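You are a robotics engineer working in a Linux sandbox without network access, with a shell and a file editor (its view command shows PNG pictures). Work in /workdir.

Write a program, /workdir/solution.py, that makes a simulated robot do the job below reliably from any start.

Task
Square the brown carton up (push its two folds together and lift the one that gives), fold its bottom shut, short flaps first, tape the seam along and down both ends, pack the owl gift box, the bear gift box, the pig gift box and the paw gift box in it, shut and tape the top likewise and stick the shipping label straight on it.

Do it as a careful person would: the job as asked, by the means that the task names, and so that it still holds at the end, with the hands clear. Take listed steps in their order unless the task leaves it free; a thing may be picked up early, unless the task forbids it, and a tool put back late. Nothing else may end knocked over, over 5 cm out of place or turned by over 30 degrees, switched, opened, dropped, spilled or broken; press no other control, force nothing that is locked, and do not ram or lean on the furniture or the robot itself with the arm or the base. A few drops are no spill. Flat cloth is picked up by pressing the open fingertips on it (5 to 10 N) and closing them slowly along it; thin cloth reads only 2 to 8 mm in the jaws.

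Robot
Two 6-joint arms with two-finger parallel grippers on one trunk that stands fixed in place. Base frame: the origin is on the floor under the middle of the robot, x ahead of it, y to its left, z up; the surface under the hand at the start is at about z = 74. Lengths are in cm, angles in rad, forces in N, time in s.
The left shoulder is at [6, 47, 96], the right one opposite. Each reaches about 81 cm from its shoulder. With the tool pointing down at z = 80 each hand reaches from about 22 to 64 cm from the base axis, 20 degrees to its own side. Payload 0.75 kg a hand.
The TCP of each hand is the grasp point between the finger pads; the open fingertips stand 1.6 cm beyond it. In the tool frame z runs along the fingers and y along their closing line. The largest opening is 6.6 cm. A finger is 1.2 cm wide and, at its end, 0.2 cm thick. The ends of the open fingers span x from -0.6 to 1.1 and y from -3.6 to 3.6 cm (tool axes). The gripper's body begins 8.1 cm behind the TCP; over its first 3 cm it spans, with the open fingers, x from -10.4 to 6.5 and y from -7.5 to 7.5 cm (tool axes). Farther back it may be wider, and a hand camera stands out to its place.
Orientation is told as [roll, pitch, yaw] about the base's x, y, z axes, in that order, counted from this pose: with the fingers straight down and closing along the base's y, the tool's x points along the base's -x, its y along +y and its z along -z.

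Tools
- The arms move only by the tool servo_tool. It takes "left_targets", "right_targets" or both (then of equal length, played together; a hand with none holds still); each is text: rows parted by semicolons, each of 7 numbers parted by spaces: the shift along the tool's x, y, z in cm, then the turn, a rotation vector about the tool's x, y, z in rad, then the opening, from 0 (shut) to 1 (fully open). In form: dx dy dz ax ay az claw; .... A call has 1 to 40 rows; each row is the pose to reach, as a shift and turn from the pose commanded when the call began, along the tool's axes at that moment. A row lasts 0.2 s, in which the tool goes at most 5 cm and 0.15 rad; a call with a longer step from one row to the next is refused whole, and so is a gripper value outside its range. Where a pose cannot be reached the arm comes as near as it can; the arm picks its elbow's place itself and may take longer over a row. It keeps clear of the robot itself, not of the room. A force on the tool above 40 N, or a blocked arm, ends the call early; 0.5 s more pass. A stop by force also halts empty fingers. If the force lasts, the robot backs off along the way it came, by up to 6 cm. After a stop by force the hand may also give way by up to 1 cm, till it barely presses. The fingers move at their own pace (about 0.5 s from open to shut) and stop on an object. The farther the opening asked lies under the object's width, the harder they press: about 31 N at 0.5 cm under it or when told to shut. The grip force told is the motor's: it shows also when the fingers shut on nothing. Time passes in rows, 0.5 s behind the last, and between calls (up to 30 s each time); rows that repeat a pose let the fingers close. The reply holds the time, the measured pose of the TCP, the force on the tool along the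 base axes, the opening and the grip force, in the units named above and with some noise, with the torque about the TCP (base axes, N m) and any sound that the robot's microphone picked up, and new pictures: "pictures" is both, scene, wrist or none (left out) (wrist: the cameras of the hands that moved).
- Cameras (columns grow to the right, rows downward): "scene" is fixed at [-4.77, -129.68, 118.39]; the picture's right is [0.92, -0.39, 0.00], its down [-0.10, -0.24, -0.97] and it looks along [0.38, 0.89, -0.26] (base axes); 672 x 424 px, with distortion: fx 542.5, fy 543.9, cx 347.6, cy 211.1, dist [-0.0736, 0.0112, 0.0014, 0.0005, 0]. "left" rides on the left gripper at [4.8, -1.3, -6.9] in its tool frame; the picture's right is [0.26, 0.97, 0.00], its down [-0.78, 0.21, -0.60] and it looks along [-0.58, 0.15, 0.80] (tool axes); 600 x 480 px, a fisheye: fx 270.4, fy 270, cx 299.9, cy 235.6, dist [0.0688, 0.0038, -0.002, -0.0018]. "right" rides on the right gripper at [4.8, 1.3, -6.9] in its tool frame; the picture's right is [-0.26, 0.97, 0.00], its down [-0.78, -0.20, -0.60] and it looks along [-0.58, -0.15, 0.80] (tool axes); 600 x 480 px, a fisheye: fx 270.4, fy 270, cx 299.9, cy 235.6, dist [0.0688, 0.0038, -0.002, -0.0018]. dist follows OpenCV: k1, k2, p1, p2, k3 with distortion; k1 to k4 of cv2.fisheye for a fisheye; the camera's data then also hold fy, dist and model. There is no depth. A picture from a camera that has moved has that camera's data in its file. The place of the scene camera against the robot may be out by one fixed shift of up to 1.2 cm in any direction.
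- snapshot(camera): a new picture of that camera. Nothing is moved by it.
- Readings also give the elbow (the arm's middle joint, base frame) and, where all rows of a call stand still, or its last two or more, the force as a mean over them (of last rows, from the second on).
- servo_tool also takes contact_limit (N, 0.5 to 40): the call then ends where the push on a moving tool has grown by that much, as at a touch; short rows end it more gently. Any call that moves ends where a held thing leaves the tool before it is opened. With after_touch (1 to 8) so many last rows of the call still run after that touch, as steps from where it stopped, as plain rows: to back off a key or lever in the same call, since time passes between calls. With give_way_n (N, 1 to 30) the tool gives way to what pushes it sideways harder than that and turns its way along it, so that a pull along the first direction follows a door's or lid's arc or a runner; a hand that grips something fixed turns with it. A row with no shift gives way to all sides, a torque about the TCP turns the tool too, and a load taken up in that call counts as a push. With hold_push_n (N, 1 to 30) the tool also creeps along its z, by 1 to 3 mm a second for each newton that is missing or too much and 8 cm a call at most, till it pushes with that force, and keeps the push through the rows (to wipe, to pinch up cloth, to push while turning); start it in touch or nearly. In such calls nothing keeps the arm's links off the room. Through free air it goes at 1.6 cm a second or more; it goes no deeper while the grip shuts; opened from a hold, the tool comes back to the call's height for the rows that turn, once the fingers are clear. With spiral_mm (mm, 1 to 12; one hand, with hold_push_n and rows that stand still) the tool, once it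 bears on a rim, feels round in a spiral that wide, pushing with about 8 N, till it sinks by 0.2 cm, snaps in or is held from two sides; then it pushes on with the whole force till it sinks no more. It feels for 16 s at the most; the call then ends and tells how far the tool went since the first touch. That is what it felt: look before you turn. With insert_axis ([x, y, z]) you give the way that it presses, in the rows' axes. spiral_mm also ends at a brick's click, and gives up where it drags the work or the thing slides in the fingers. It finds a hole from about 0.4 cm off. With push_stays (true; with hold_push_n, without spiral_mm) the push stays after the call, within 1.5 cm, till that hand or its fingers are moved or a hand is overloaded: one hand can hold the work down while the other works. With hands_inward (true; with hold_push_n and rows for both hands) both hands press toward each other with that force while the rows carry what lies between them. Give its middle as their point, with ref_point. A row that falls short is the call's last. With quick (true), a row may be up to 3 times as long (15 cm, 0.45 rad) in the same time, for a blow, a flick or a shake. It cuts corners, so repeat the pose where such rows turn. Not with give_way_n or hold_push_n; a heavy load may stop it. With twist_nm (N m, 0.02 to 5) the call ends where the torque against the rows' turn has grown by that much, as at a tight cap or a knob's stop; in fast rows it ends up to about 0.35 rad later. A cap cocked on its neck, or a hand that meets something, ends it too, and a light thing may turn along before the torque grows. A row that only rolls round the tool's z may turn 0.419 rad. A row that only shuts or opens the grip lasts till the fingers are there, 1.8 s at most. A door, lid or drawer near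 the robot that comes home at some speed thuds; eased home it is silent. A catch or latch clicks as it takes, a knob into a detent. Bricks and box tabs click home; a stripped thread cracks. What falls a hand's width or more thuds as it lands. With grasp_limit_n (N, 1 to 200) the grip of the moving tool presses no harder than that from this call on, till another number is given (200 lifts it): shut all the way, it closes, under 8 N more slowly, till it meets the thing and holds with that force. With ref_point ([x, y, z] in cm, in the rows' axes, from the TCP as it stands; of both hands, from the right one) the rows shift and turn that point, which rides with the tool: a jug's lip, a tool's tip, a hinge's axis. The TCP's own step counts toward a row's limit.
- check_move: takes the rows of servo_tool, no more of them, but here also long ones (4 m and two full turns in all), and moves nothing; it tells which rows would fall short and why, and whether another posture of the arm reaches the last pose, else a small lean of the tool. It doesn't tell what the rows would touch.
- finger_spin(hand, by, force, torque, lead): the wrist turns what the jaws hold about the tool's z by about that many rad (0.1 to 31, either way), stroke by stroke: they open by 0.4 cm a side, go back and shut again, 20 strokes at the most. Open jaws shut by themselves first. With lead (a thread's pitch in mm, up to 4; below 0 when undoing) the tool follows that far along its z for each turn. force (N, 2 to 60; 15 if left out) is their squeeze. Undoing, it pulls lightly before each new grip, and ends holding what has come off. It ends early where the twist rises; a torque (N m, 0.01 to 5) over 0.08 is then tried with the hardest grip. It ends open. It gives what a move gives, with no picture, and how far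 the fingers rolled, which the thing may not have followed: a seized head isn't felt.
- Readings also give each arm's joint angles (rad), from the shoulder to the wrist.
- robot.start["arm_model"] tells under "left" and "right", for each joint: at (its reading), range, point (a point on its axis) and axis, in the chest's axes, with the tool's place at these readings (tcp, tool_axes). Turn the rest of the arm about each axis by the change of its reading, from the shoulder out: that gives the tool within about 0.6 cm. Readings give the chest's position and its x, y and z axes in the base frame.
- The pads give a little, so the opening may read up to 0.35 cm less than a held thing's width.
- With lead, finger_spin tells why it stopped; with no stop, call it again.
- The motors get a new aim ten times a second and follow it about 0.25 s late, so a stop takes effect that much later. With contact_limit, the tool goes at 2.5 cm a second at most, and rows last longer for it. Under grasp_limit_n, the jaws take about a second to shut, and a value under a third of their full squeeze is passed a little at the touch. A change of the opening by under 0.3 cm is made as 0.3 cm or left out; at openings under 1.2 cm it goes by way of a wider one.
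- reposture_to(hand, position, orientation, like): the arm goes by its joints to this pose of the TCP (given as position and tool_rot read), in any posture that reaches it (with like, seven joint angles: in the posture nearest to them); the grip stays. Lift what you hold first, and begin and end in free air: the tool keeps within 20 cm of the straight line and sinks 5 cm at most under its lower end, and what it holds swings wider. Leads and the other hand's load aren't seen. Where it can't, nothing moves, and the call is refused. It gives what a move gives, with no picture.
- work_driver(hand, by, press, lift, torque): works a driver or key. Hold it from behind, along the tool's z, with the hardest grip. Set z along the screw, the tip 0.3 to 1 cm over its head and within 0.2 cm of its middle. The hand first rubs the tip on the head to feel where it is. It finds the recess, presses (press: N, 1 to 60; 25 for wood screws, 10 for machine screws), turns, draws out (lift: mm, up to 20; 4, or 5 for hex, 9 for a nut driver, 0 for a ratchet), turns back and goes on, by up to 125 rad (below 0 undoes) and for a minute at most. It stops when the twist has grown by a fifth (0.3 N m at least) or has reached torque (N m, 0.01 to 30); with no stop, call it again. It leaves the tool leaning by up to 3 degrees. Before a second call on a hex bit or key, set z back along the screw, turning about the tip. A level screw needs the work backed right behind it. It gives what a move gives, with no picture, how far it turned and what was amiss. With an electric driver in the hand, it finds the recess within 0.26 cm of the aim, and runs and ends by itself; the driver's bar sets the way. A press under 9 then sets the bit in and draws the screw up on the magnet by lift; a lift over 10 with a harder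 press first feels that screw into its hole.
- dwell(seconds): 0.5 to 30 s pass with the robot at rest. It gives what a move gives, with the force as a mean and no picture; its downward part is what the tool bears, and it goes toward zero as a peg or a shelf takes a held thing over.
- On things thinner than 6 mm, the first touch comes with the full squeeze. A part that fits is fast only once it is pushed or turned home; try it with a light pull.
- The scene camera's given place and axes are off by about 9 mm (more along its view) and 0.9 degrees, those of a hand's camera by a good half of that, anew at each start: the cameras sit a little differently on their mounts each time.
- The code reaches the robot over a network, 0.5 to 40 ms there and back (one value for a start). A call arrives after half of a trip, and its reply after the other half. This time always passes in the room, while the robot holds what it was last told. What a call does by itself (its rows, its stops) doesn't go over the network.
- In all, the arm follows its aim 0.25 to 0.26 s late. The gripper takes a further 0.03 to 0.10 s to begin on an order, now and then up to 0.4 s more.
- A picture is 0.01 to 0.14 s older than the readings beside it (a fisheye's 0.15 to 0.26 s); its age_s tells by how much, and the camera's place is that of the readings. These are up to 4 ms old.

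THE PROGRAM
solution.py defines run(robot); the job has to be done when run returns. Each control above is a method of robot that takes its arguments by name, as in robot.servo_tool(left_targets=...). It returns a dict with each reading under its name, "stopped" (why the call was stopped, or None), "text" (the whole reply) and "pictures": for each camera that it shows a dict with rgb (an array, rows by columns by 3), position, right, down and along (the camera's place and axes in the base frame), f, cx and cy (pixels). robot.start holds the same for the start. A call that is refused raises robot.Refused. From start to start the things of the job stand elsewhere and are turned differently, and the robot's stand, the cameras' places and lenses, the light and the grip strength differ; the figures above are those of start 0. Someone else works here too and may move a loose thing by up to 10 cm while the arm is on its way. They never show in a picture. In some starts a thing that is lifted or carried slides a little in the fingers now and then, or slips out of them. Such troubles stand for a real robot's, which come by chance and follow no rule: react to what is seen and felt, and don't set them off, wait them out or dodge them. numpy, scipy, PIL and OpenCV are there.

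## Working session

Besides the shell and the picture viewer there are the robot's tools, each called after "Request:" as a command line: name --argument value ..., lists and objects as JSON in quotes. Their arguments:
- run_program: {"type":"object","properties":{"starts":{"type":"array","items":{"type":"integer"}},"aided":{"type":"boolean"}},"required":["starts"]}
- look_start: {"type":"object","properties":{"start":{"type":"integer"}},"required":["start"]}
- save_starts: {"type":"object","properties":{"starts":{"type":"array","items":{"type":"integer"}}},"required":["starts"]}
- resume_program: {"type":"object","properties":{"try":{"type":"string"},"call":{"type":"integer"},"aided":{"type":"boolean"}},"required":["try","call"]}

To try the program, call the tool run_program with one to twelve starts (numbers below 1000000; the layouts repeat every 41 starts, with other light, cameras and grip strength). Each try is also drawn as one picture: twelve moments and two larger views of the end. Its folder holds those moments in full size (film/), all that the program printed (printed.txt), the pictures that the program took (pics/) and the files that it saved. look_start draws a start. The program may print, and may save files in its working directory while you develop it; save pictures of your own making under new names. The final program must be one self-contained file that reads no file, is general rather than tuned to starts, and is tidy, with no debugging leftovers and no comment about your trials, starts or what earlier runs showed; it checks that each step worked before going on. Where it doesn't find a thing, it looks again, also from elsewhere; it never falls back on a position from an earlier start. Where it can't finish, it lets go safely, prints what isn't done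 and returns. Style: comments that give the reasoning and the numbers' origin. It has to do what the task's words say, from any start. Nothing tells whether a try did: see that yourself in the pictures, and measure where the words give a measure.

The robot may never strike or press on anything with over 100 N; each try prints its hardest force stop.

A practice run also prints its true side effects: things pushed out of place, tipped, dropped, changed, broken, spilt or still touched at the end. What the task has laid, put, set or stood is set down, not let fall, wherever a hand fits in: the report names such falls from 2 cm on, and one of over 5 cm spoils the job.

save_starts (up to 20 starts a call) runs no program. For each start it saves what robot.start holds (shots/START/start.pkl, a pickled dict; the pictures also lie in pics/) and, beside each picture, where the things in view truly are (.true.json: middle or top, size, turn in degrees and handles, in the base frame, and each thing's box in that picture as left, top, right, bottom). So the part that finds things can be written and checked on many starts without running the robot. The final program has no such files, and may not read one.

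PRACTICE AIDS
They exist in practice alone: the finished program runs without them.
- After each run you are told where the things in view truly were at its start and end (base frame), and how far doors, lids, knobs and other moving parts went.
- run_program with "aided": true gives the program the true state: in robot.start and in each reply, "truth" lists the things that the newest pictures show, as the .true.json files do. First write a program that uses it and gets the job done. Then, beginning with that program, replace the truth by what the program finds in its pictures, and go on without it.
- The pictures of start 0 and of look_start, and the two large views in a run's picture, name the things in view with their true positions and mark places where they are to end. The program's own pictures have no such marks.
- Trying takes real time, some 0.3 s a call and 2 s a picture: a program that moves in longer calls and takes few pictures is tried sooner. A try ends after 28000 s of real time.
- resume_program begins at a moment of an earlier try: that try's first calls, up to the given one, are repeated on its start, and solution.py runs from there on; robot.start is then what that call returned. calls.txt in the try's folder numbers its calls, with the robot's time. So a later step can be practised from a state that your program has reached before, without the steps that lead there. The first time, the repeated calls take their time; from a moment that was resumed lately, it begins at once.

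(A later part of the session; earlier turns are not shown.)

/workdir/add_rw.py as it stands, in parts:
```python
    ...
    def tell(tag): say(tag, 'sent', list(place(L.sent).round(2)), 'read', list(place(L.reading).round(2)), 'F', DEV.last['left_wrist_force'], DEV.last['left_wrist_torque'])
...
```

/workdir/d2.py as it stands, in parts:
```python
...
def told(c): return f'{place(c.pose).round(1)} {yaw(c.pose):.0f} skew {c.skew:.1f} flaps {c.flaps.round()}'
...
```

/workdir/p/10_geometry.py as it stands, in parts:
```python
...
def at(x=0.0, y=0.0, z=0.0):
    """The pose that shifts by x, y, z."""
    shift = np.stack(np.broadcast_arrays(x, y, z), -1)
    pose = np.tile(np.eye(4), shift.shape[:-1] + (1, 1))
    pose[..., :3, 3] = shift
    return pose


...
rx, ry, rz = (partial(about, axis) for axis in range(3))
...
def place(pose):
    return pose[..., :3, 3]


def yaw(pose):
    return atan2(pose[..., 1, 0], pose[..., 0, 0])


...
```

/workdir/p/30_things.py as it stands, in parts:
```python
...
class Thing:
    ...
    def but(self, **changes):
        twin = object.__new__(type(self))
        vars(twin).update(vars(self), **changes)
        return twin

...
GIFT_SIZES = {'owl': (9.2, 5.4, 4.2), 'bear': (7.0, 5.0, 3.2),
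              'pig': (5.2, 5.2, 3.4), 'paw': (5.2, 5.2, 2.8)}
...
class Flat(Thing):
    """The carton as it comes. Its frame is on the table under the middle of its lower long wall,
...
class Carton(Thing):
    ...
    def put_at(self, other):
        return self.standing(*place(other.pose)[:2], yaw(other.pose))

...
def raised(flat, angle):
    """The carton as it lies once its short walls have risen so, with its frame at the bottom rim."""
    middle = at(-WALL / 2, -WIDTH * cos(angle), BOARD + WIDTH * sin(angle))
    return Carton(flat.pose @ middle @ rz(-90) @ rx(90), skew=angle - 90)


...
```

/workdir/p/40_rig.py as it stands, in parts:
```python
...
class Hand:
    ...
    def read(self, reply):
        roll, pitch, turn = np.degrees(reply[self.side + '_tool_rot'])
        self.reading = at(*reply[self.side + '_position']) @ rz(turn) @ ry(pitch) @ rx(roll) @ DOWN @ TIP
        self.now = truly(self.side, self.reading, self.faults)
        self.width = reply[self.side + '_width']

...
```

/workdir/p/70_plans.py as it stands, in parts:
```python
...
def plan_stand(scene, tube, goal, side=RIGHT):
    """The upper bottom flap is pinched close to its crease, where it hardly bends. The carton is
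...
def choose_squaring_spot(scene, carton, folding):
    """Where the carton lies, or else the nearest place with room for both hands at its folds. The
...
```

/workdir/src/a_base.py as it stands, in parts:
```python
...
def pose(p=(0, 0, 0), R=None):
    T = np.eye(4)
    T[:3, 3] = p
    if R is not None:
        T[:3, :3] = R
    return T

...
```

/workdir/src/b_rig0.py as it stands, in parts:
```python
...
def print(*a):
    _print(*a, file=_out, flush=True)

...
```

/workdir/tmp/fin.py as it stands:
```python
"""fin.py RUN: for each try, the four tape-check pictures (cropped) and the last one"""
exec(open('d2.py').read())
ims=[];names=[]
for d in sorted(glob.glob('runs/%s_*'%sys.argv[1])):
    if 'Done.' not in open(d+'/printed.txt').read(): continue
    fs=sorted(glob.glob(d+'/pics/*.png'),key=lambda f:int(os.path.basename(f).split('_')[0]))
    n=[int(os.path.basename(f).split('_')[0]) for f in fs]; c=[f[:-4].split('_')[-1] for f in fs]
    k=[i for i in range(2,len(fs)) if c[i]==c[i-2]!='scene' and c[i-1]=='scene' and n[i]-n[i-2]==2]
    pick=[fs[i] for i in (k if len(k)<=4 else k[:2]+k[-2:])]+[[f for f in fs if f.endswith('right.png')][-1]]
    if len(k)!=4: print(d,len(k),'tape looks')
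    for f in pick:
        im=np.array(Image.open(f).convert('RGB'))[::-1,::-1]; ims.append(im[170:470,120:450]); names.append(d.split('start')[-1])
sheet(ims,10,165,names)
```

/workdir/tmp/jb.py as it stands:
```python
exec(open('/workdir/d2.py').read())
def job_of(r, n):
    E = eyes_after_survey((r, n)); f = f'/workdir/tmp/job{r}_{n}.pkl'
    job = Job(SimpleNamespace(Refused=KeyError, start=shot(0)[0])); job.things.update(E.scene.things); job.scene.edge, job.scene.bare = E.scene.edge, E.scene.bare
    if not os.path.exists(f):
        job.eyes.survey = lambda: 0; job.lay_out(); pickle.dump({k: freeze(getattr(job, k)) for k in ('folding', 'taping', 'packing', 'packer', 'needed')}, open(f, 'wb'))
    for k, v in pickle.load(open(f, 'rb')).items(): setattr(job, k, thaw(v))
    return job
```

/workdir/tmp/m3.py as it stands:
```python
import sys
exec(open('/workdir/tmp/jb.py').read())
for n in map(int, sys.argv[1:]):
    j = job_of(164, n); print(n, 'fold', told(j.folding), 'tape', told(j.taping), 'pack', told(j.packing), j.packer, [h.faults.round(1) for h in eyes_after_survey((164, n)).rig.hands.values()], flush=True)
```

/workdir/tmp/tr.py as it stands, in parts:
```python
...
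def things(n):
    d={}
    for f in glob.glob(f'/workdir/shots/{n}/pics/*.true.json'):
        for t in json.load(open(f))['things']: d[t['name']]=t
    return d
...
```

Request:
run_program --starts '[265,266,267,268,269,270,271,272]'

```text
start 265: the program ran to its end; ended at 1571 s after 722 calls; force stops 0; side effects: none; picture: runs/168_start265/film.png
truly, at the start (base frame, cm): brown carton middle [46.5, -13.0, 74.2], turned -90.0 degrees; owl gift box middle [40.8, 17.5, 76.1], turned -82.0 degrees; brown carton inside top [42.0, -13.0, 82.3], turned -90.0 degrees; bear gift box middle [39.4, 27.8, 75.6], turned -79.0 degrees; pig gift box middle [49.0, 7.4, 75.7], turned 56.0 degrees; paw gift box middle [36.1, 7.4, 75.4], turned 85.0 degrees; shipping label middle [58.5, 11.5, 81.5], turned -90.0 degrees; label feeder middle [61.1, 11.5, 77.7], turned -90.0 degrees; brown carton left bottom flap middle [37.8, -10.0, 74.8], turned to 0.0 degrees (shut 90.0, open 0.0); brown carton front bottom flap middle [37.4, -13.0, 74.2], turned to 0.0 degrees (shut 90.0, open 0.0); brown carton left wall middle [46.5, -10.0, 74.8], turned to 2.0 degrees (shut 90.0, open 0.0); brown carton back bottom flap middle [37.4, -29.0, 75.1], turned to 0.0 degrees (shut 90.0, open 0.0); brown carton left top flap middle [55.2, -10.0, 74.8], turned to 0.0 degrees (shut 90.0, open 0.0); little owl middle [36.5, 51.0, 75.9], turned -90.0 degrees; brown carton front top flap middle [55.6, -13.0, 74.2], turned to 0.0 degrees (shut 90.0, open 0.0); brown carton back wall middle [46.5, -29.0, 75.1], turned to 178.0 degrees (shut 90.0, open 0.0)
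truly, at the end (base frame, cm): brown carton middle [30.4, -19.5, 79.2], turned 135.0 degrees; shipping label middle [38.8, -10.7, 84.5], turned -134.0 degrees; brown carton front top flap middle [33.3, -16.6, 84.3], turned to 90.3 degrees (shut 90.0, open 0.0); little owl middle [36.5, 51.0, 75.9], turned -90.0 degrees; brown carton left wall middle [43.9, -21.4, 79.2], turned to 87.6 degrees (shut 90.0, open 0.0); brown carton back top flap middle [38.7, -10.3, 84.3], turned to 90.5 degrees (shut 90.0, open 0.0); brown carton right top flap middle [31.0, -8.3, 83.4], turned to 97.2 degrees (shut 90.0, open 0.0); picket fence middle [52.0, 51.0, 75.9], turned -90.0 degrees; red tape gun middle [50.7, -57.1, 76.9], turned 12.0 degrees; brown carton right wall middle [28.1, -5.6, 79.2], turned to 87.6 degrees (shut 90.0, open 0.0); brown carton back wall middle [41.5, -7.5, 79.2], turned to 92.4 degrees (shut 90.0, open 0.0); brown carton back bottom flap middle [38.7, -10.3, 74.2], turned to 90.0 degrees (shut 90.0, open 0.0)
truly, parts that move: brown carton left bottom flap turns from 90 (shut) to 0 (open) degrees: 0 at the start, 0 to 151.2 on the way, 89.7 at the end; brown carton front bottom flap turns from 90 (shut) to 0 (open) degrees: 0 at the start, -42.6 to 90.4 on the way, 90 at the end; brown carton left wall turns from 90 (shut) to 0 (open) degrees: 2 at the start, 2 to 135 on the way, 87.6 at the end; brown carton back bottom flap turns from 90 (shut) to 0 (open) degrees: 0 at the start, -33.9 to 90.4 on the way, 90 at the end; brown carton left top flap turns from 90 (shut) to 0 (open) degrees: 0 at the start, -47.1 to 159.7 on the way, 97.4 at the end; brown carton front top flap turns from 90 (shut) to 0 (open) degrees: 0 at the start, -80 to 90.5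 on the way, 90.3 at the end; brown carton back wall turns from 90 (shut) to 0 (open) degrees: 178 at the start, 45 to 178 on the way, 92.4 at the end; brown carton back top flap turns from 90 (shut) to 0 (open) degrees: 0 at the start, -77 to 90.5 on the way, 90.5 at the end
Done.

start 266: the program ran to its end; ended at 1829 s after 850 calls; force stops 2, the hardest at 40 N; side effects: none; picture: runs/168_start266/film.png
truly, at the start (base frame, cm): brown carton middle [41.5, -13.0, 74.2], turned -90.0 degrees; owl gift box middle [47.9, 23.3, 76.1], turned 175.0 degrees; brown carton inside top [37.0, -13.0, 82.3], turned -90.0 degrees; bear gift box middle [35.7, 25.4, 75.6], turned -128.0 degrees; pig gift box middle [41.5, 5.7, 75.7], turned -113.0 degrees; paw gift box middle [28.4, 2.5, 75.4], turned 163.0 degrees; shipping label middle [53.5, 11.5, 81.5], turned -90.0 degrees; label feeder middle [56.1, 11.5, 77.7], turned -90.0 degrees; brown carton left bottom flap middle [32.8, -10.0, 74.8], turned to 0.0 degrees (shut 90.0, open 0.0); brown carton front bottom flap middle [32.4, -13.0, 74.2], turned to 0.0 degrees (shut 90.0, open 0.0); brown carton left wall middle [41.5, -10.0, 74.8], turned to 2.0 degrees (shut 90.0, open 0.0); brown carton back bottom flap middle [32.4, -29.0, 75.1], turned to 0.0 degrees (shut 90.0, open 0.0); brown carton left top flap middle [50.2, -10.0, 74.8], turned to 0.0 degrees (shut 90.0, open 0.0); brown carton right bottom flap middle [32.8, -32.0, 74.5], turned to -0.0 degrees (shut 90.0, open 0.0); brown carton back wall middle [41.5, -29.0, 75.1], turned to 178.0 degrees (shut 90.0, open 0.0); brown carton front top flap middle [50.6, -13.0, 74.2], turned to 0.0 degrees (shut 90.0, open 0.0)
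truly, at the end (base frame, cm): brown carton middle [30.7, -19.8, 79.2], turned 135.0 degrees; shipping label middle [39.1, -11.3, 84.5], turned -135.0 degrees; brown carton front top flap middle [33.6, -16.9, 84.3], turned to 90.5 degrees (shut 90.0, open 0.0); brown carton left top flap middle [41.4, -19.0, 83.5], turned to 95.5 degrees (shut 90.0, open 0.0); little owl middle [31.5, 51.0, 75.9], turned -90.0 degrees; brown carton left wall middle [44.4, -21.7, 79.2], turned to 88.9 degrees (shut 90.0, open 0.0); picket fence middle [39.5, 52.5, 75.9], turned -90.0 degrees; brown carton back top flap middle [39.2, -10.9, 84.3], turned to 90.6 degrees (shut 90.0, open 0.0); brown carton right top flap middle [31.3, -8.8, 83.4], turned to 97.7 degrees (shut 90.0, open 0.0); picket fence middle [47.0, 51.0, 75.9], turned -90.0 degrees; red tape gun middle [45.7, -56.6, 76.9], turned 11.0 degrees; brown carton right wall middle [28.4, -6.1, 79.2], turned to 88.9 degrees (shut 90.0, open 0.0)
truly, parts that move: brown carton left bottom flap turns from 90 (shut) to 0 (open) degrees: 0 at the start, 0 to 151.7 on the way, 89.7 at the end; brown carton front bottom flap turns from 90 (shut) to 0 (open) degrees: 0 at the start, -41.9 to 90.5 on the way, 90.1 at the end; brown carton left wall turns from 90 (shut) to 0 (open) degrees: 2 at the start, 2 to 135 on the way, 88.9 at the end; brown carton back bottom flap turns from 90 (shut) to 0 (open) degrees: 0 at the start, -34 to 90.5 on the way, 90.1 at the end; brown carton left top flap turns from 90 (shut) to 0 (open) degrees: 0 at the start, -46.7 to 156.6 on the way, 95.5 at the end; brown carton right bottom flap turns from 90 (shut) to 0 (open) degrees: -0 at the start, -0.1 to 151.4 on the way, 89.9 at the end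; brown carton back wall turns from 90 (shut) to 0 (open) degrees: 178 at the start, 45 to 178 on the way, 91.1 at the end; brown carton front top flap turns from 90 (shut) to 0 (open) degrees: 0 at the start, -81.3 to 90.7 on the way, 90.5 at the end
Could not square the carton up: the fingertips slipped over the fold
Could not square the carton up: stopped in row 15 (left hand): the force on the tool passed its limit at 40 N (the readings are from after the stop); the commanded pose is now the measured one
Could not square the carton up: stopped in row 13 (left hand): the force on the tool passed its limit at 40 N (the readings are from after the stop); the commanded pose is now the measured one
Could not tape the top: stopped in row 4 (right hand): the held thing left the tool; the commanded pose is now the measured one
Done.

start 267: the program ran to its end; ended at 1459 s after 670 calls; force stops 0; side effects: none; picture: runs/168_start267/film.png
truly, at the start (base frame, cm): owl gift box middle [43.8, 25.7, 76.1], turned -100.0 degrees; brown carton inside top [35.7, -16.2, 82.3], turned -105.0 degrees; bear gift box middle [32.0, 29.6, 75.6], turned 27.0 degrees; pig gift box middle [32.7, 3.3, 75.7], turned 71.0 degrees; paw gift box middle [36.4, 13.3, 75.4], turned 35.0 degrees; shipping label middle [56.2, 14.4, 81.5], turned -80.0 degrees; brown carton left bottom flap middle [32.3, -12.2, 74.8], turned to 0.0 degrees (shut 90.0, open 0.0); brown carton front bottom flap middle [31.2, -15.0, 74.2], turned to 0.0 degrees (shut 90.0, open 0.0); brown carton left wall middle [40.8, -14.5, 74.8], turned to 2.0 degrees (shut 90.0, open 0.0); brown carton left top flap middle [49.2, -16.8, 74.8], turned to 0.0 degrees (shut 90.0, open 0.0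); brown carton back bottom flap middle [26.9, -30.4, 75.1], turned to 0.0 degrees (shut 90.0, open 0.0); brown carton front top flap middle [48.8, -19.8, 74.2], turned to 0.0 degrees (shut 90.0, open 0.0); brown carton back wall middle [35.8, -32.8, 75.1], turned to 178.0 degrees (shut 90.0, open 0.0); brown carton right bottom flap middle [26.5, -33.4, 74.5], turned to -0.0 degrees (shut 90.0, open 0.0); brown carton right wall middle [35.0, -35.7, 74.5], turned to 2.0 degrees (shut 90.0, open 0.0); brown carton back top flap middle [44.6, -35.2, 75.1], turned to 0.0 degrees (shut 90.0, open 0.0)
truly, at the end (base frame, cm): brown carton middle [31.2, -20.2, 79.2], turned 136.0 degrees; shipping label middle [38.7, -11.1, 84.5], turned -135.0 degrees; brown carton front top flap middle [34.0, -17.2, 84.3], turned to 90.5 degrees (shut 90.0, open 0.0); brown carton left top flap middle [41.8, -19.2, 83.5], turned to 95.7 degrees (shut 90.0, open 0.0); little owl middle [31.5, 51.0, 75.9], turned -90.0 degrees; brown carton left wall middle [44.8, -21.9, 79.2], turned to 88.7 degrees (shut 90.0, open 0.0); picket fence middle [39.5, 52.5, 75.9], turned -90.0 degrees; brown carton back top flap middle [39.5, -11.1, 84.3], turned to 90.5 degrees (shut 90.0, open 0.0); brown carton right top flap middle [31.7, -9.1, 83.5], turned to 95.8 degrees (shut 90.0, open 0.0); picket fence middle [47.0, 51.0, 75.9], turned -90.0 degrees; red tape gun middle [49.8, -54.6, 76.9], turned 24.0 degrees; brown carton right wall middle [28.7, -6.4, 79.2], turned to 88.7 degrees (shut 90.0, open 0.0)
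truly, parts that move: brown carton left bottom flap turns from 90 (shut) to 0 (open) degrees: 0 at the start, 0 to 152.2 on the way, 89.8 at the end; brown carton front bottom flap turns from 90 (shut) to 0 (open) degrees: 0 at the start, -41.6 to 90.4 on the way, 90.1 at the end; brown carton left wall turns from 90 (shut) to 0 (open) degrees: 2 at the start, 2 to 135 on the way, 88.7 at the end; brown carton left top flap turns from 90 (shut) to 0 (open) degrees: 0 at the start, -44.5 to 156.8 on the way, 95.7 at the end; brown carton back bottom flap turns from 90 (shut) to 0 (open) degrees: 0 at the start, -34.8 to 90.5 on the way, 90.1 at the end; brown carton front top flap turns from 90 (shut) to 0 (open) degrees: 0 at the start, -79.7 to 90.6 on the way, 90.5 at the end; brown carton back wall turns from 90 (shut) to 0 (open) degrees: 178 at the start, 45 to 178 on the way, 91.3 at the end; brown carton right bottom flap turns from 90 (shut) to 0 (open) degrees: -0 at the start, -0 to 151.7 on the way, 89.8 at the end
Done.

start 268: the program ran to its end; ended at 1703 s after 771 calls; force stops 0; side effects: none; picture: runs/168_start268/film.png
truly, at the start (base frame, cm): brown carton middle [47.5, -23.4, 74.2], turned -98.0 degrees; owl gift box middle [42.8, 20.2, 76.1], turned -93.0 degrees; brown carton inside top [43.1, -22.7, 82.3], turned -98.0 degrees; bear gift box middle [33.4, 13.7, 75.6], turned 97.0 degrees; pig gift box middle [40.8, 3.3, 75.7], turned 149.0 degrees; paw gift box middle [35.0, -6.0, 75.4], turned 57.0 degrees; shipping label middle [53.1, -1.0, 81.5], turned -59.0 degrees; brown carton front bottom flap middle [38.5, -22.1, 74.2], turned to 0.0 degrees (shut 90.0, open 0.0); brown carton left bottom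 flap middle [39.3, -19.2, 74.8], turned to 0.0 degrees (shut 90.0, open 0.0); brown carton back bottom flap middle [36.2, -37.9, 75.1], turned to 0.0 degrees (shut 90.0, open 0.0); brown carton left wall middle [48.0, -20.4, 74.8], turned to 2.0 degrees (shut 90.0, open 0.0); label feeder middle [55.3, 0.4, 77.7], turned -59.0 degrees; brown carton back wall middle [45.2, -39.2, 75.1], turned to 178.0 degrees (shut 90.0, open 0.0); brown carton right bottom flap middle [36.2, -40.9, 74.5], turned to -0.0 degrees (shut 90.0, open 0.0); brown carton left top flap middle [56.6, -21.7, 74.8], turned to 0.0 degrees (shut 90.0, open 0.0); brown carton front top flap middle [56.6, -24.7, 74.2], turned to 0.0 degrees (shut 90.0, open 0.0)
truly, at the end (base frame, cm): brown carton middle [31.4, -29.4, 79.2], turned 133.0 degrees; shipping label middle [39.9, -20.6, 84.5], turned -136.0 degrees; brown carton front top flap middle [34.4, -26.6, 84.3], turned to 90.3 degrees (shut 90.0, open 0.0); brown carton left top flap middle [41.9, -28.9, 83.5], turned to 96.5 degrees (shut 90.0, open 0.0); brown carton back top flap middle [40.0, -20.6, 84.3], turned to 90.5 degrees (shut 90.0, open 0.0); brown carton right top flap middle [32.4, -18.2, 83.4], turned to 97.1 degrees (shut 90.0, open 0.0); brown carton left wall middle [44.8, -31.8, 79.2], turned to 87.6 degrees (shut 90.0, open 0.0); brown carton right wall middle [29.6, -15.4, 79.2], turned to 87.6 degrees (shut 90.0, open 0.0); brown carton back wall middle [42.9, -17.8, 79.2], turned to 92.4 degrees (shut 90.0, open 0.0); brown carton back bottom flap middle [40.0, -20.6, 74.2], turned to 90.0 degrees (shut 90.0, open 0.0); cottage roof middle [51.0, 55.5, 78.3], turned -90.0 degrees; red tape gun middle [47.3, -64.7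, 76.9], turned 8.0 degrees
truly, parts that move: brown carton front bottom flap turns from 90 (shut) to 0 (open) degrees: 0 at the start, -47.5 to 90.4 on the way, 90 at the end; brown carton left bottom flap turns from 90 (shut) to 0 (open) degrees: 0 at the start, 0 to 151.6 on the way, 89.7 at the end; brown carton back bottom flap turns from 90 (shut) to 0 (open) degrees: 0 at the start, -34.2 to 90.4 on the way, 90 at the end; brown carton left wall turns from 90 (shut) to 0 (open) degrees: 2 at the start, 2 to 135 on the way, 87.6 at the end; brown carton back wall turns from 90 (shut) to 0 (open) degrees: 178 at the start, 45 to 178 on the way, 92.4 at the end; brown carton right bottom flap turns from 90 (shut) to 0 (open) degrees: -0 at the start, -0 to 153.2 on the way, 89.8 at the end; brown carton left top flap turns from 90 (shut) to 0 (open) degrees: 0 at the start, -42 to 158.4 on the way, 96.5 at the end; brown carton front top flap turns from 90 (shut) to 0 (open) degrees: 0 at the start, -78 to 90.5 on the way, 90.3 at the end
Could not make room: the owl box is not under the hand
Done.

start 269: the program ran to its end; ended at 1557 s after 709 calls; force stops 0; side effects: none; picture: runs/168_start269/film.png
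truly, at the start (base frame, cm): brown carton middle [46.9, -9.5, 74.2], turned -120.0 degrees; owl gift box middle [47.8, 17.5, 76.1], turned -2.0 degrees; brown carton inside top [43.1, -7.2, 82.3], turned -120.0 degrees; bear gift box middle [28.7, 11.1, 75.6], turned 44.0 degrees; pig gift box middle [31.1, 1.0, 75.7], turned -58.0 degrees; paw gift box middle [44.6, 25.9, 75.4], turned 46.0 degrees; shipping label middle [59.9, 13.2, 81.5], turned -76.0 degrees; label feeder middle [62.4, 13.8, 77.7], turned -76.0 degrees; brown carton left bottom flap middle [40.9, -2.5, 74.8], turned to 0.0 degrees (shut 90.0, open 0.0); brown carton front bottom flap middle [39.1, -4.9, 74.2], turned to 0.0 degrees (shut 90.0, open 0.0); brown carton back bottom flap middle [31.0, -18.7, 75.1], turned to 0.0 degrees (shut 90.0, open 0.0); brown carton left wall middle [48.5, -6.9, 74.8], turned to 2.0 degrees (shut 90.0, open 0.0); brown carton right bottom flap middle [29.8, -21.5, 74.5], turned to -0.0 degrees (shut 90.0, open 0.0); brown carton back wall middle [38.9, -23.3, 75.1], turned to 178.0 degrees (shut 90.0, open 0.0); brown carton right wall middle [37.4, -25.9, 74.5], turned to 2.0 degrees (shut 90.0, open 0.0); brown carton left top flap middle [56.0, -11.2, 74.8], turned to 0.0 degrees (shut 90.0, open 0.0)
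truly, at the end (base frame, cm): brown carton middle [30.8, -19.9, 79.2], turned 134.0 degrees; shipping label middle [39.1, -11.4, 84.5], turned -136.0 degrees; brown carton front top flap middle [33.7, -17.0, 84.3], turned to 90.3 degrees (shut 90.0, open 0.0); brown carton left top flap middle [41.4, -19.1, 83.5], turned to 95.4 degrees (shut 90.0, open 0.0); brown carton left wall middle [44.3, -21.9, 79.2], turned to 87.7 degrees (shut 90.0, open 0.0); little owl middle [31.5, 56.0, 75.9], turned -90.0 degrees; brown carton back top flap middle [39.2, -10.8, 84.3], turned to 90.4 degrees (shut 90.0, open 0.0); brown carton right top flap middle [31.6, -8.7, 83.5], turned to 95.6 degrees (shut 90.0, open 0.0); picket fence middle [39.5, 57.5, 75.9], turned -90.0 degrees; picket fence middle [47.0, 56.0, 75.9], turned -90.0 degrees; red tape gun middle [55.2, -48.3, 76.9], turned 10.0 degrees; brown carton right wall middle [28.6, -5.9, 79.2], turned to 87.7 degrees (shut 90.0, open 0.0)
truly, parts that move: brown carton left bottom flap turns from 90 (shut) to 0 (open) degrees: 0 at the start, 0 to 151 on the way, 89.7 at the end; brown carton front bottom flap turns from 90 (shut) to 0 (open) degrees: 0 at the start, -40.9 to 90.4 on the way, 90.1 at the end; brown carton back bottom flap turns from 90 (shut) to 0 (open) degrees: 0 at the start, -33.9 to 90.4 on the way, 90.1 at the end; brown carton left wall turns from 90 (shut) to 0 (open) degrees: 2 at the start, 2 to 135 on the way, 87.7 at the end; brown carton right bottom flap turns from 90 (shut) to 0 (open) degrees: -0 at the start, -0 to 152.4 on the way, 89.8 at the end; brown carton back wall turns from 90 (shut) to 0 (open) degrees: 178 at the start, 45 to 178 on the way, 92.3 at the end; brown carton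 right wall turns from 90 (shut) to 0 (open) degrees: 2 at the start, 2 to 135 on the way, 87.7 at the end; brown carton left top flap turns from 90 (shut) to 0 (open) degrees: 0 at the start, -44.4 to 156.6 on the way, 95.4 at the end
Done.

start 270: the program ran to its end; ended at 1527 s after 711 calls; force stops 0; side effects: none; picture: runs/168_start270/film.png
truly, at the start (base frame, cm): brown carton middle [40.9, -14.5, 74.2], turned -81.0 degrees; owl gift box middle [34.3, 24.4, 76.1], turned -123.0 degrees; brown carton inside top [36.5, -15.2, 82.3], turned -81.0 degrees; bear gift box middle [30.3, 11.9, 75.6], turned -159.0 degrees; pig gift box middle [43.6, 4.5, 75.7], turned -134.0 degrees; paw gift box middle [33.9, 3.5, 75.4], turned -180.0 degrees; shipping label middle [57.7, 11.9, 81.5], turned -120.0 degrees; brown carton left wall middle [40.4, -11.5, 74.8], turned to 2.0 degrees (shut 90.0, open 0.0); brown carton left bottom flap middle [31.8, -12.9, 74.8], turned to 0.0 degrees (shut 90.0, open 0.0); brown carton front bottom flap middle [31.9, -16.0, 74.2], turned to 0.0 degrees (shut 90.0, open 0.0); brown carton back wall middle [43.4, -30.3, 75.1], turned to 178.0 degrees (shut 90.0, open 0.0); brown carton left top flap middle [49.0, -10.1, 74.8], turned to 0.0 degrees (shut 90.0, open 0.0); brown carton back bottom flap middle [34.4, -31.7, 75.1], turned to 0.0 degrees (shut 90.0, open 0.0); brown carton front top flap middle [49.9, -13.0, 74.2], turned to 0.0 degrees (shut 90.0, open 0.0); brown carton right wall middle [43.9, -33.3, 74.5], turned to 2.0 degrees (shut 90.0, open 0.0); brown carton right bottom flap middle [35.3, -34.7, 74.5], turned to -0.0 degrees (shut 90.0, open 0.0)
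truly, at the end (base frame, cm): brown carton middle [30.3, -19.6, 79.2], turned 136.0 degrees; shipping label middle [38.3, -11.1, 84.5], turned -133.0 degrees; brown carton front top flap middle [33.1, -16.7, 84.3], turned to 90.5 degrees (shut 90.0, open 0.0); brown carton left top flap middle [40.9, -18.6, 83.6], turned to 95.0 degrees (shut 90.0, open 0.0); little owl middle [31.5, 51.0, 75.9], turned -90.0 degrees; brown carton left wall middle [43.9, -21.4, 79.2], turned to 88.7 degrees (shut 90.0, open 0.0); picket fence middle [39.5, 52.5, 75.9], turned -90.0 degrees; brown carton back top flap middle [38.6, -10.5, 84.3], turned to 90.5 degrees (shut 90.0, open 0.0); brown carton right top flap middle [30.8, -8.6, 83.5], turned to 96.4 degrees (shut 90.0, open 0.0); picket fence middle [47.0, 51.0, 75.9], turned -90.0 degrees; red tape gun middle [48.8, -55.3, 76.9], turned 9.0 degrees; brown carton right wall middle [27.8, -5.8, 79.2], turned to 88.7 degrees (shut 90.0, open 0.0); brown carton back wall middle [41.4, -7.6, 79.2], turned to 91.3 degrees (shut 90.0, open 0.0)
truly, parts that move: brown carton left wall turns from 90 (shut) to 0 (open) degrees: 2 at the start, 2 to 135 on the way, 88.7 at the end; brown carton left bottom flap turns from 90 (shut) to 0 (open) degrees: 0 at the start, 0 to 151.1 on the way, 89.7 at the end; brown carton front bottom flap turns from 90 (shut) to 0 (open) degrees: 0 at the start, -41.6 to 90.4 on the way, 90 at the end; brown carton back wall turns from 90 (shut) to 0 (open) degrees: 178 at the start, 45 to 178 on the way, 91.3 at the end; brown carton left top flap turns from 90 (shut) to 0 (open) degrees: 0 at the start, -45.8 to 155.8 on the way, 95 at the end; brown carton back bottom flap turns from 90 (shut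) to 0 (open) degrees: 0 at the start, -34.1 to 90.4 on the way, 90.1 at the end; brown carton front top flap turns from 90 (shut) to 0 (open) degrees: 0 at the start, -79.2 to 90.6 on the way, 90.5 at the end; brown carton right wall turns from 90 (shut) to 0 (open) degrees: 2 at the start, 2 to 135 on the way, 88.7 at the end
Could not pack the paw gift box: the paw box is not under the hand
Done.

start 271: the program ran to its end; ended at 1557 s after 725 calls; force stops 0; side effects: none; picture: runs/168_start271/film.png
truly, at the start (base frame, cm): brown carton middle [46.5, -18.0, 74.2], turned -90.0 degrees; owl gift box middle [42.5, 14.7, 76.1], turned 77.0 degrees; brown carton inside top [42.0, -18.0, 82.3], turned -90.0 degrees; bear gift box middle [32.9, 19.3, 75.6], turned -41.0 degrees; pig gift box middle [49.7, -1.1, 75.7], turned -38.0 degrees; paw gift box middle [36.0, -1.8, 75.4], turned 170.0 degrees; shipping label middle [58.5, 6.5, 81.5], turned -90.0 degrees; brown carton left bottom flap middle [37.8, -15.0, 74.8], turned to 0.0 degrees (shut 90.0, open 0.0); brown carton front bottom flap middle [37.4, -18.0, 74.2], turned to 0.0 degrees (shut 90.0, open 0.0); brown carton left wall middle [46.5, -15.0, 74.8], turned to 2.0 degrees (shut 90.0, open 0.0); brown carton back bottom flap middle [37.4, -34.0, 75.1], turned to 0.0 degrees (shut 90.0, open 0.0); label feeder middle [61.1, 6.5, 77.7], turned -90.0 degrees; brown carton right bottom flap middle [37.7, -37.0, 74.5], turned to -0.0 degrees (shut 90.0, open 0.0); brown carton back wall middle [46.5, -34.0, 75.1], turned to 178.0 degrees (shut 90.0, open 0.0); brown carton left top flap middle [55.2, -15.0, 74.8], turned to 0.0 degrees (shut 90.0, open 0.0); brown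 carton front top flap middle [55.6, -18.0, 74.2], turned to 0.0 degrees (shut 90.0, open 0.0)
truly, at the end (base frame, cm): brown carton middle [30.4, -20.0, 79.2], turned 134.0 degrees; shipping label middle [38.3, -11.9, 84.4], turned -136.0 degrees; brown carton front top flap middle [33.3, -17.2, 84.3], turned to 90.7 degrees (shut 90.0, open 0.0); brown carton left top flap middle [41.2, -19.4, 83.4], turned to 97.8 degrees (shut 90.0, open 0.0); little owl middle [36.5, 46.0, 75.9], turned -90.0 degrees; brown carton left wall middle [44.0, -22.3, 79.2], turned to 89.7 degrees (shut 90.0, open 0.0); picket fence middle [44.5, 47.5, 75.9], turned -90.0 degrees; brown carton back top flap middle [39.2, -11.4, 84.2], turned to 90.8 degrees (shut 90.0, open 0.0); brown carton right top flap middle [31.3, -9.1, 83.3], turned to 98.7 degrees (shut 90.0, open 0.0); picket fence middle [52.0, 46.0, 75.9], turned -90.0 degrees; brown carton right wall middle [28.4, -6.2, 79.2], turned to 89.7 degrees (shut 90.0, open 0.0)
truly, parts that move: brown carton left bottom flap turns from 90 (shut) to 0 (open) degrees: 0 at the start, 0 to 152.4 on the way, 89.7 at the end; brown carton front bottom flap turns from 90 (shut) to 0 (open) degrees: 0 at the start, -41.4 to 90.6 on the way, 90 at the end; brown carton left wall turns from 90 (shut) to 0 (open) degrees: 2 at the start, 2 to 135 on the way, 89.7 at the end; brown carton back bottom flap turns from 90 (shut) to 0 (open) degrees: 0 at the start, -35 to 90.6 on the way, 90 at the end; brown carton right bottom flap turns from 90 (shut) to 0 (open) degrees: -0 at the start, -0 to 151.4 on the way, 89.9 at the end; brown carton back wall turns from 90 (shut) to 0 (open) degrees: 178 at the start, 45 to 178 on the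 way, 90.3 at the end; brown carton left top flap turns from 90 (shut) to 0 (open) degrees: 0 at the start, -45.6 to 158.8 on the way, 97.8 at the end; brown carton front top flap turns from 90 (shut) to 0 (open) degrees: 0 at the start, -83.7 to 90.8 on the way, 90.7 at the end
Done.

start 272: the program ran to its end; ended at 559 s after 287 calls; force stops 0; side effects: none; picture: runs/168_start272/film.png
truly, at the start (base frame, cm): brown carton middle [36.5, -28.0, 74.2], turned -90.0 degrees; owl gift box middle [38.1, 4.4, 76.1], turned -123.0 degrees; brown carton inside top [32.0, -28.0, 82.3], turned -90.0 degrees; bear gift box middle [25.8, 10.2, 75.6], turned 73.0 degrees; pig gift box middle [53.4, -15.1, 75.7], turned -13.0 degrees; paw gift box middle [24.7, -1.7, 75.4], turned 66.0 degrees; shipping label middle [48.5, -3.5, 81.5], turned -90.0 degrees; brown carton back wall middle [36.5, -44.0, 75.1], turned to 178.0 degrees (shut 90.0, open 0.0); brown carton back bottom flap middle [27.4, -44.0, 75.1], turned to 0.0 degrees (shut 90.0, open 0.0); brown carton right wall middle [36.5, -47.0, 74.5], turned to 2.0 degrees (shut 90.0, open 0.0); brown carton back top flap middle [45.6, -44.0, 75.1], turned to 0.0 degrees (shut 90.0, open 0.0); brown carton right bottom flap middle [27.7, -47.0, 74.5], turned to -0.0 degrees (shut 90.0, open 0.0); brown carton left wall middle [36.5, -25.0, 74.8], turned to 2.0 degrees (shut 90.0, open 0.0); brown carton front bottom flap middle [27.4, -28.0, 74.2], turned to 0.0 degrees (shut 90.0, open 0.0); brown carton left bottom flap middle [27.8, -25.0, 74.8], turned to 0.0 degrees (shut 90.0, open 0.0); brown carton right top flap middle [45.2, -47.0, 74.5], turned to -0.0 degrees (shut 90.0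, open 0.0)
truly, at the end (base frame, cm): brown carton middle [36.5, -20.5, 74.2], turned -86.0 degrees; owl gift box middle [55.7, 11.4, 76.1], turned -161.0 degrees; pig gift box middle [50.1, 35.6, 75.7], turned -170.0 degrees; paw gift box middle [58.2, 35.5, 75.4], turned 70.0 degrees; shipping label middle [48.7, -2.2, 81.5], turned -95.0 degrees; brown carton back bottom flap middle [27.5, -22.3, 90.5], turned to -0.5 degrees (shut 90.0, open 0.0); brown carton back wall middle [36.6, -21.6, 90.5], turned to 94.1 degrees (shut 90.0, open 0.0); brown carton right bottom flap middle [28.7, -32.9, 82.3], turned to -0.4 degrees (shut 90.0, open 0.0); brown carton right wall middle [37.4, -32.2, 82.3], turned to 85.9 degrees (shut 90.0, open 0.0); brown carton back top flap middle [45.7, -20.9, 91.0], turned to -6.4 degrees (shut 90.0, open 0.0); brown carton right top flap middle [46.1, -31.5, 82.3], turned to 0.0 degrees (shut 90.0, open 0.0); little owl middle [26.5, 36.0, 75.9], turned -90.0 degrees; picket fence middle [34.5, 37.5, 75.9], turned -90.0 degrees; picket fence middle [42.0, 36.0, 75.9], turned -90.0 degrees; cottage roof middle [46.0, 50.5, 78.3], turned -90.0 degrees; brown carton left bottom flap middle [27.0, -10.7, 82.4], turned to 1.1 degrees (shut 90.0, open 0.0)
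truly, parts that move: brown carton back wall turns from 90 (shut) to 0 (open) degrees: 178 at the start, 45 to 178 on the way, 94.1 at the end; brown carton back bottom flap turns from 90 (shut) to 0 (open) degrees: 0 at the start, -0.5 to 0.1 on the way, -0.5 at the end; brown carton right wall turns from 90 (shut) to 0 (open) degrees: 2 at the start, 2 to 135 on the way, 85.9 at the end; brown carton back top flap turns from 90 (shut) to 0 (open) degrees: 0 at the start, -17.9 to 0 on the way, -6.4 at the end; brown carton right bottom flap turns from 90 (shut) to 0 (open) degrees: -0 at the start, -0.4 to 1.5 on the way, -0.4 at the end; brown carton left wall turns from 90 (shut) to 0 (open) degrees: 2 at the start, 2 to 135 on the way, 85.9 at the end; brown carton front bottom flap turns from 90 (shut) to 0 (open) degrees: 0 at the start, -2 to 1.3 on the way, 0.8 at the end; brown carton left bottom flap turns from 90 (shut) to 0 (open) degrees: 0 at the start, 0 to 1.1 on the way, 1.1 at the end
Could not make room: the owl box is not under the hand
Could not stand it up: there is no room for the hands at the carton
Could not stand it up: there is no room for the hands at the carton
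Could not stand it up: there is no room for the hands at the carton
Could not stand it up: there is no room for the hands at the carton
Could not stand it up: there is no room for the hands at the carton
Could not stand it up: there is no room for the hands at the carton
Could not stand it up: there is no room for the hands at the carton
Could not stand it up: there is no room for the hands at the carton
Not done: stand it up; fold the short bottom flaps; fold the long bottom flaps; tape the bottom; turn it over; open its top; pack the owl gift box; pack the pig gift box; pack the paw gift box; pack the bear gift box; fold the short top flaps; fold the long top flaps; tape the top; take the label; lay the label on; press the label down; put the gun back
```

```bash
cd /workdir && export OMP_NUM_THREADS=1 OPENBLAS_NUM_THREADS=1 && sed -i 's/164/168/g' tmp/m3.py && (python3 tmp/fin.py 168 & cat > tmp/q1.py <<'E'
exec(open('/workdir/tmp/jb.py').read())
j = job_of(168,272); sc=j.scene
print('fold', told(j.folding), 'tape', told(j.taping), 'pack', told(j.packing), j.packer, 'feeder', place(j.things['feeder'].pose))
for g in GIFT_SIZES: del j.things[g]
sp,pl=choose_squaring_spot(sc,j.carton,j.folding); print('spot',place(sp.pose),yaw(sp.pose),[round(p.room,1) for p in pl])
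t=raised(Flat(at(36.5,-20.5,74.03)@rz(4)), 86); j.carton=t; print(t.middle)
for by in (0,-4,-8,6,10):
    s=t.but(pose=t.pose@at(-by))
    for side,g in ((RIGHT,j.folding),(LEFT,j.packing)):
        q=plan_stand(sc,s,t.put_at(g),side); print(by,side,round(q.room,1),round(q.cost,1),tell(q))
E
timeout 170 python3 tmp/q1.py; wait)
```

```text
fold [ 32.  -12.   92.1] 105 skew 0.0 flaps [0. 0. 0. 0.] tape [ 34.  -14.   92.1] 135 skew 0.0 flaps [0. 0. 0. 0.] pack [32.  12.  84.3] 85 skew 0.0 flaps [-20. -20. -45. -45.] left feeder [42.8  -3.12 81.49]
spot [ 35.08 -24.89  74.06] 12.084711976840481 [np.float64(-0.6), np.float64(1.0), np.float64(1.4), np.float64(2.0), np.float64(1.1), np.float64(2.0)]
[ 34.19 -21.22  82.36]
0 right 1.4 2.3 stand/r 1.4 rail-bench@1 roll=180 lean=0 shor=0.8 turn=0 lift=9
0 left -5.2 234.0 stand/l -5.2 reach@4 roll=0 lean=20 shor=0.8 turn=180 lift=3
-4 right 1.5 0.8 stand/r 1.5 rail-bench@1 roll=180 lean=0 shor=0.8 turn=180 lift=3
-4 left -8.3 364.7 stand/l -8.3 reach@4 roll=0 lean=20 shor=0.8 turn=180 lift=3
-8 right 1.6 1.7 stand/r 1.6 rail-bench@1 roll=180 lean=10 shor=0.8 turn=0 lift=3
-8 left -9.0 398.6 stand/l -9.0 reach@0 roll=180 lean=10 shor=2.2 turn=180 lift=3
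6 right 1.4 3.7 stand/r 1.4 rail-bench@1 roll=180 lean=0 shor=0.8 turn=0 lift=9
6 left -0.8 74.4 stand/l -0.8 reach@4 roll=0 lean=20 shor=0.8 turn=180 lift=3
10 right 1.3 3.7 stand/r 1.3 rail-bench@1 roll=180 lean=0 shor=0.8 turn=0 lift=9
10 left 0.6 35.2 stand/l 0.6 reach@5 roll=0 lean=20 shor=2.2 turn=180 lift=3
```

View /workdir/tmp/a.png

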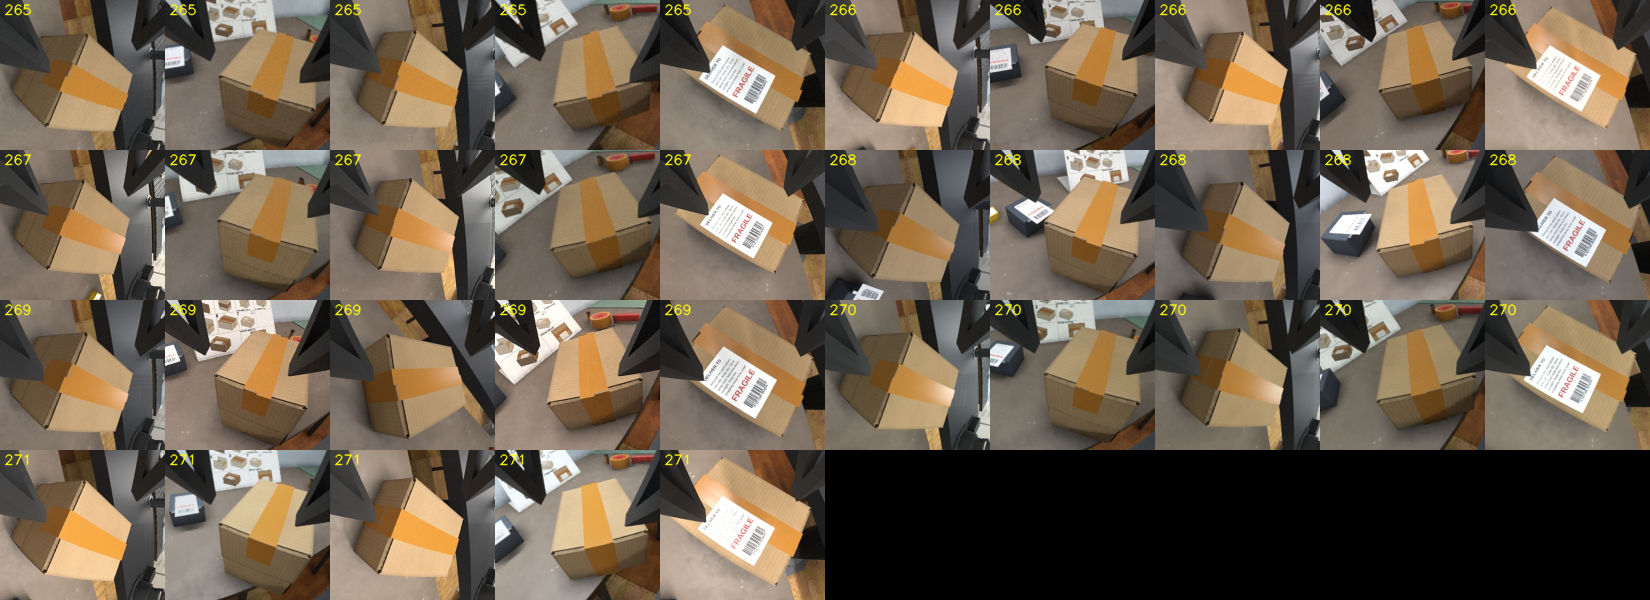

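View /workdir/runs/168_start272/film.png

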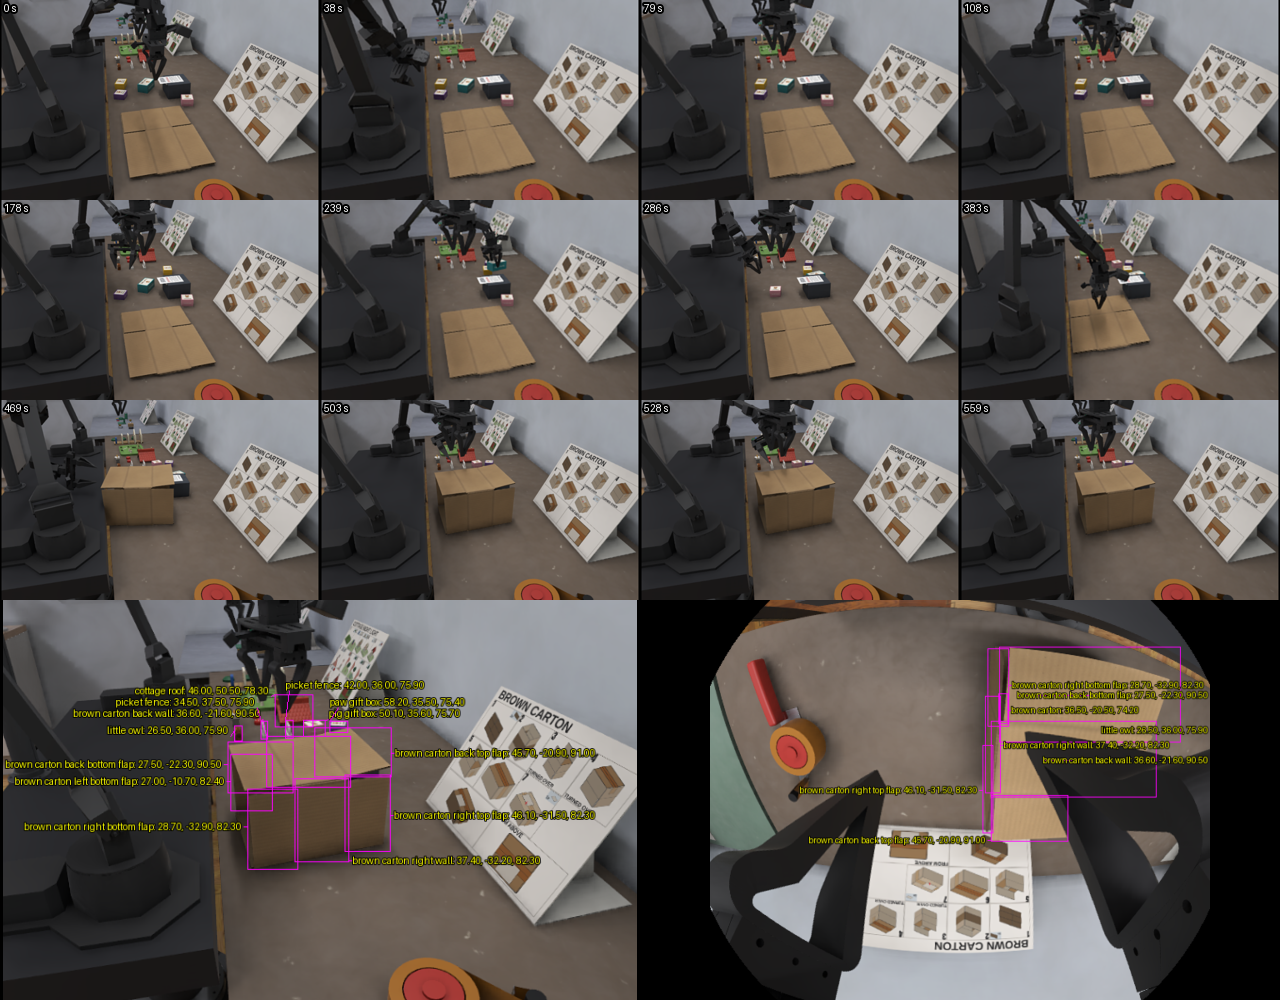

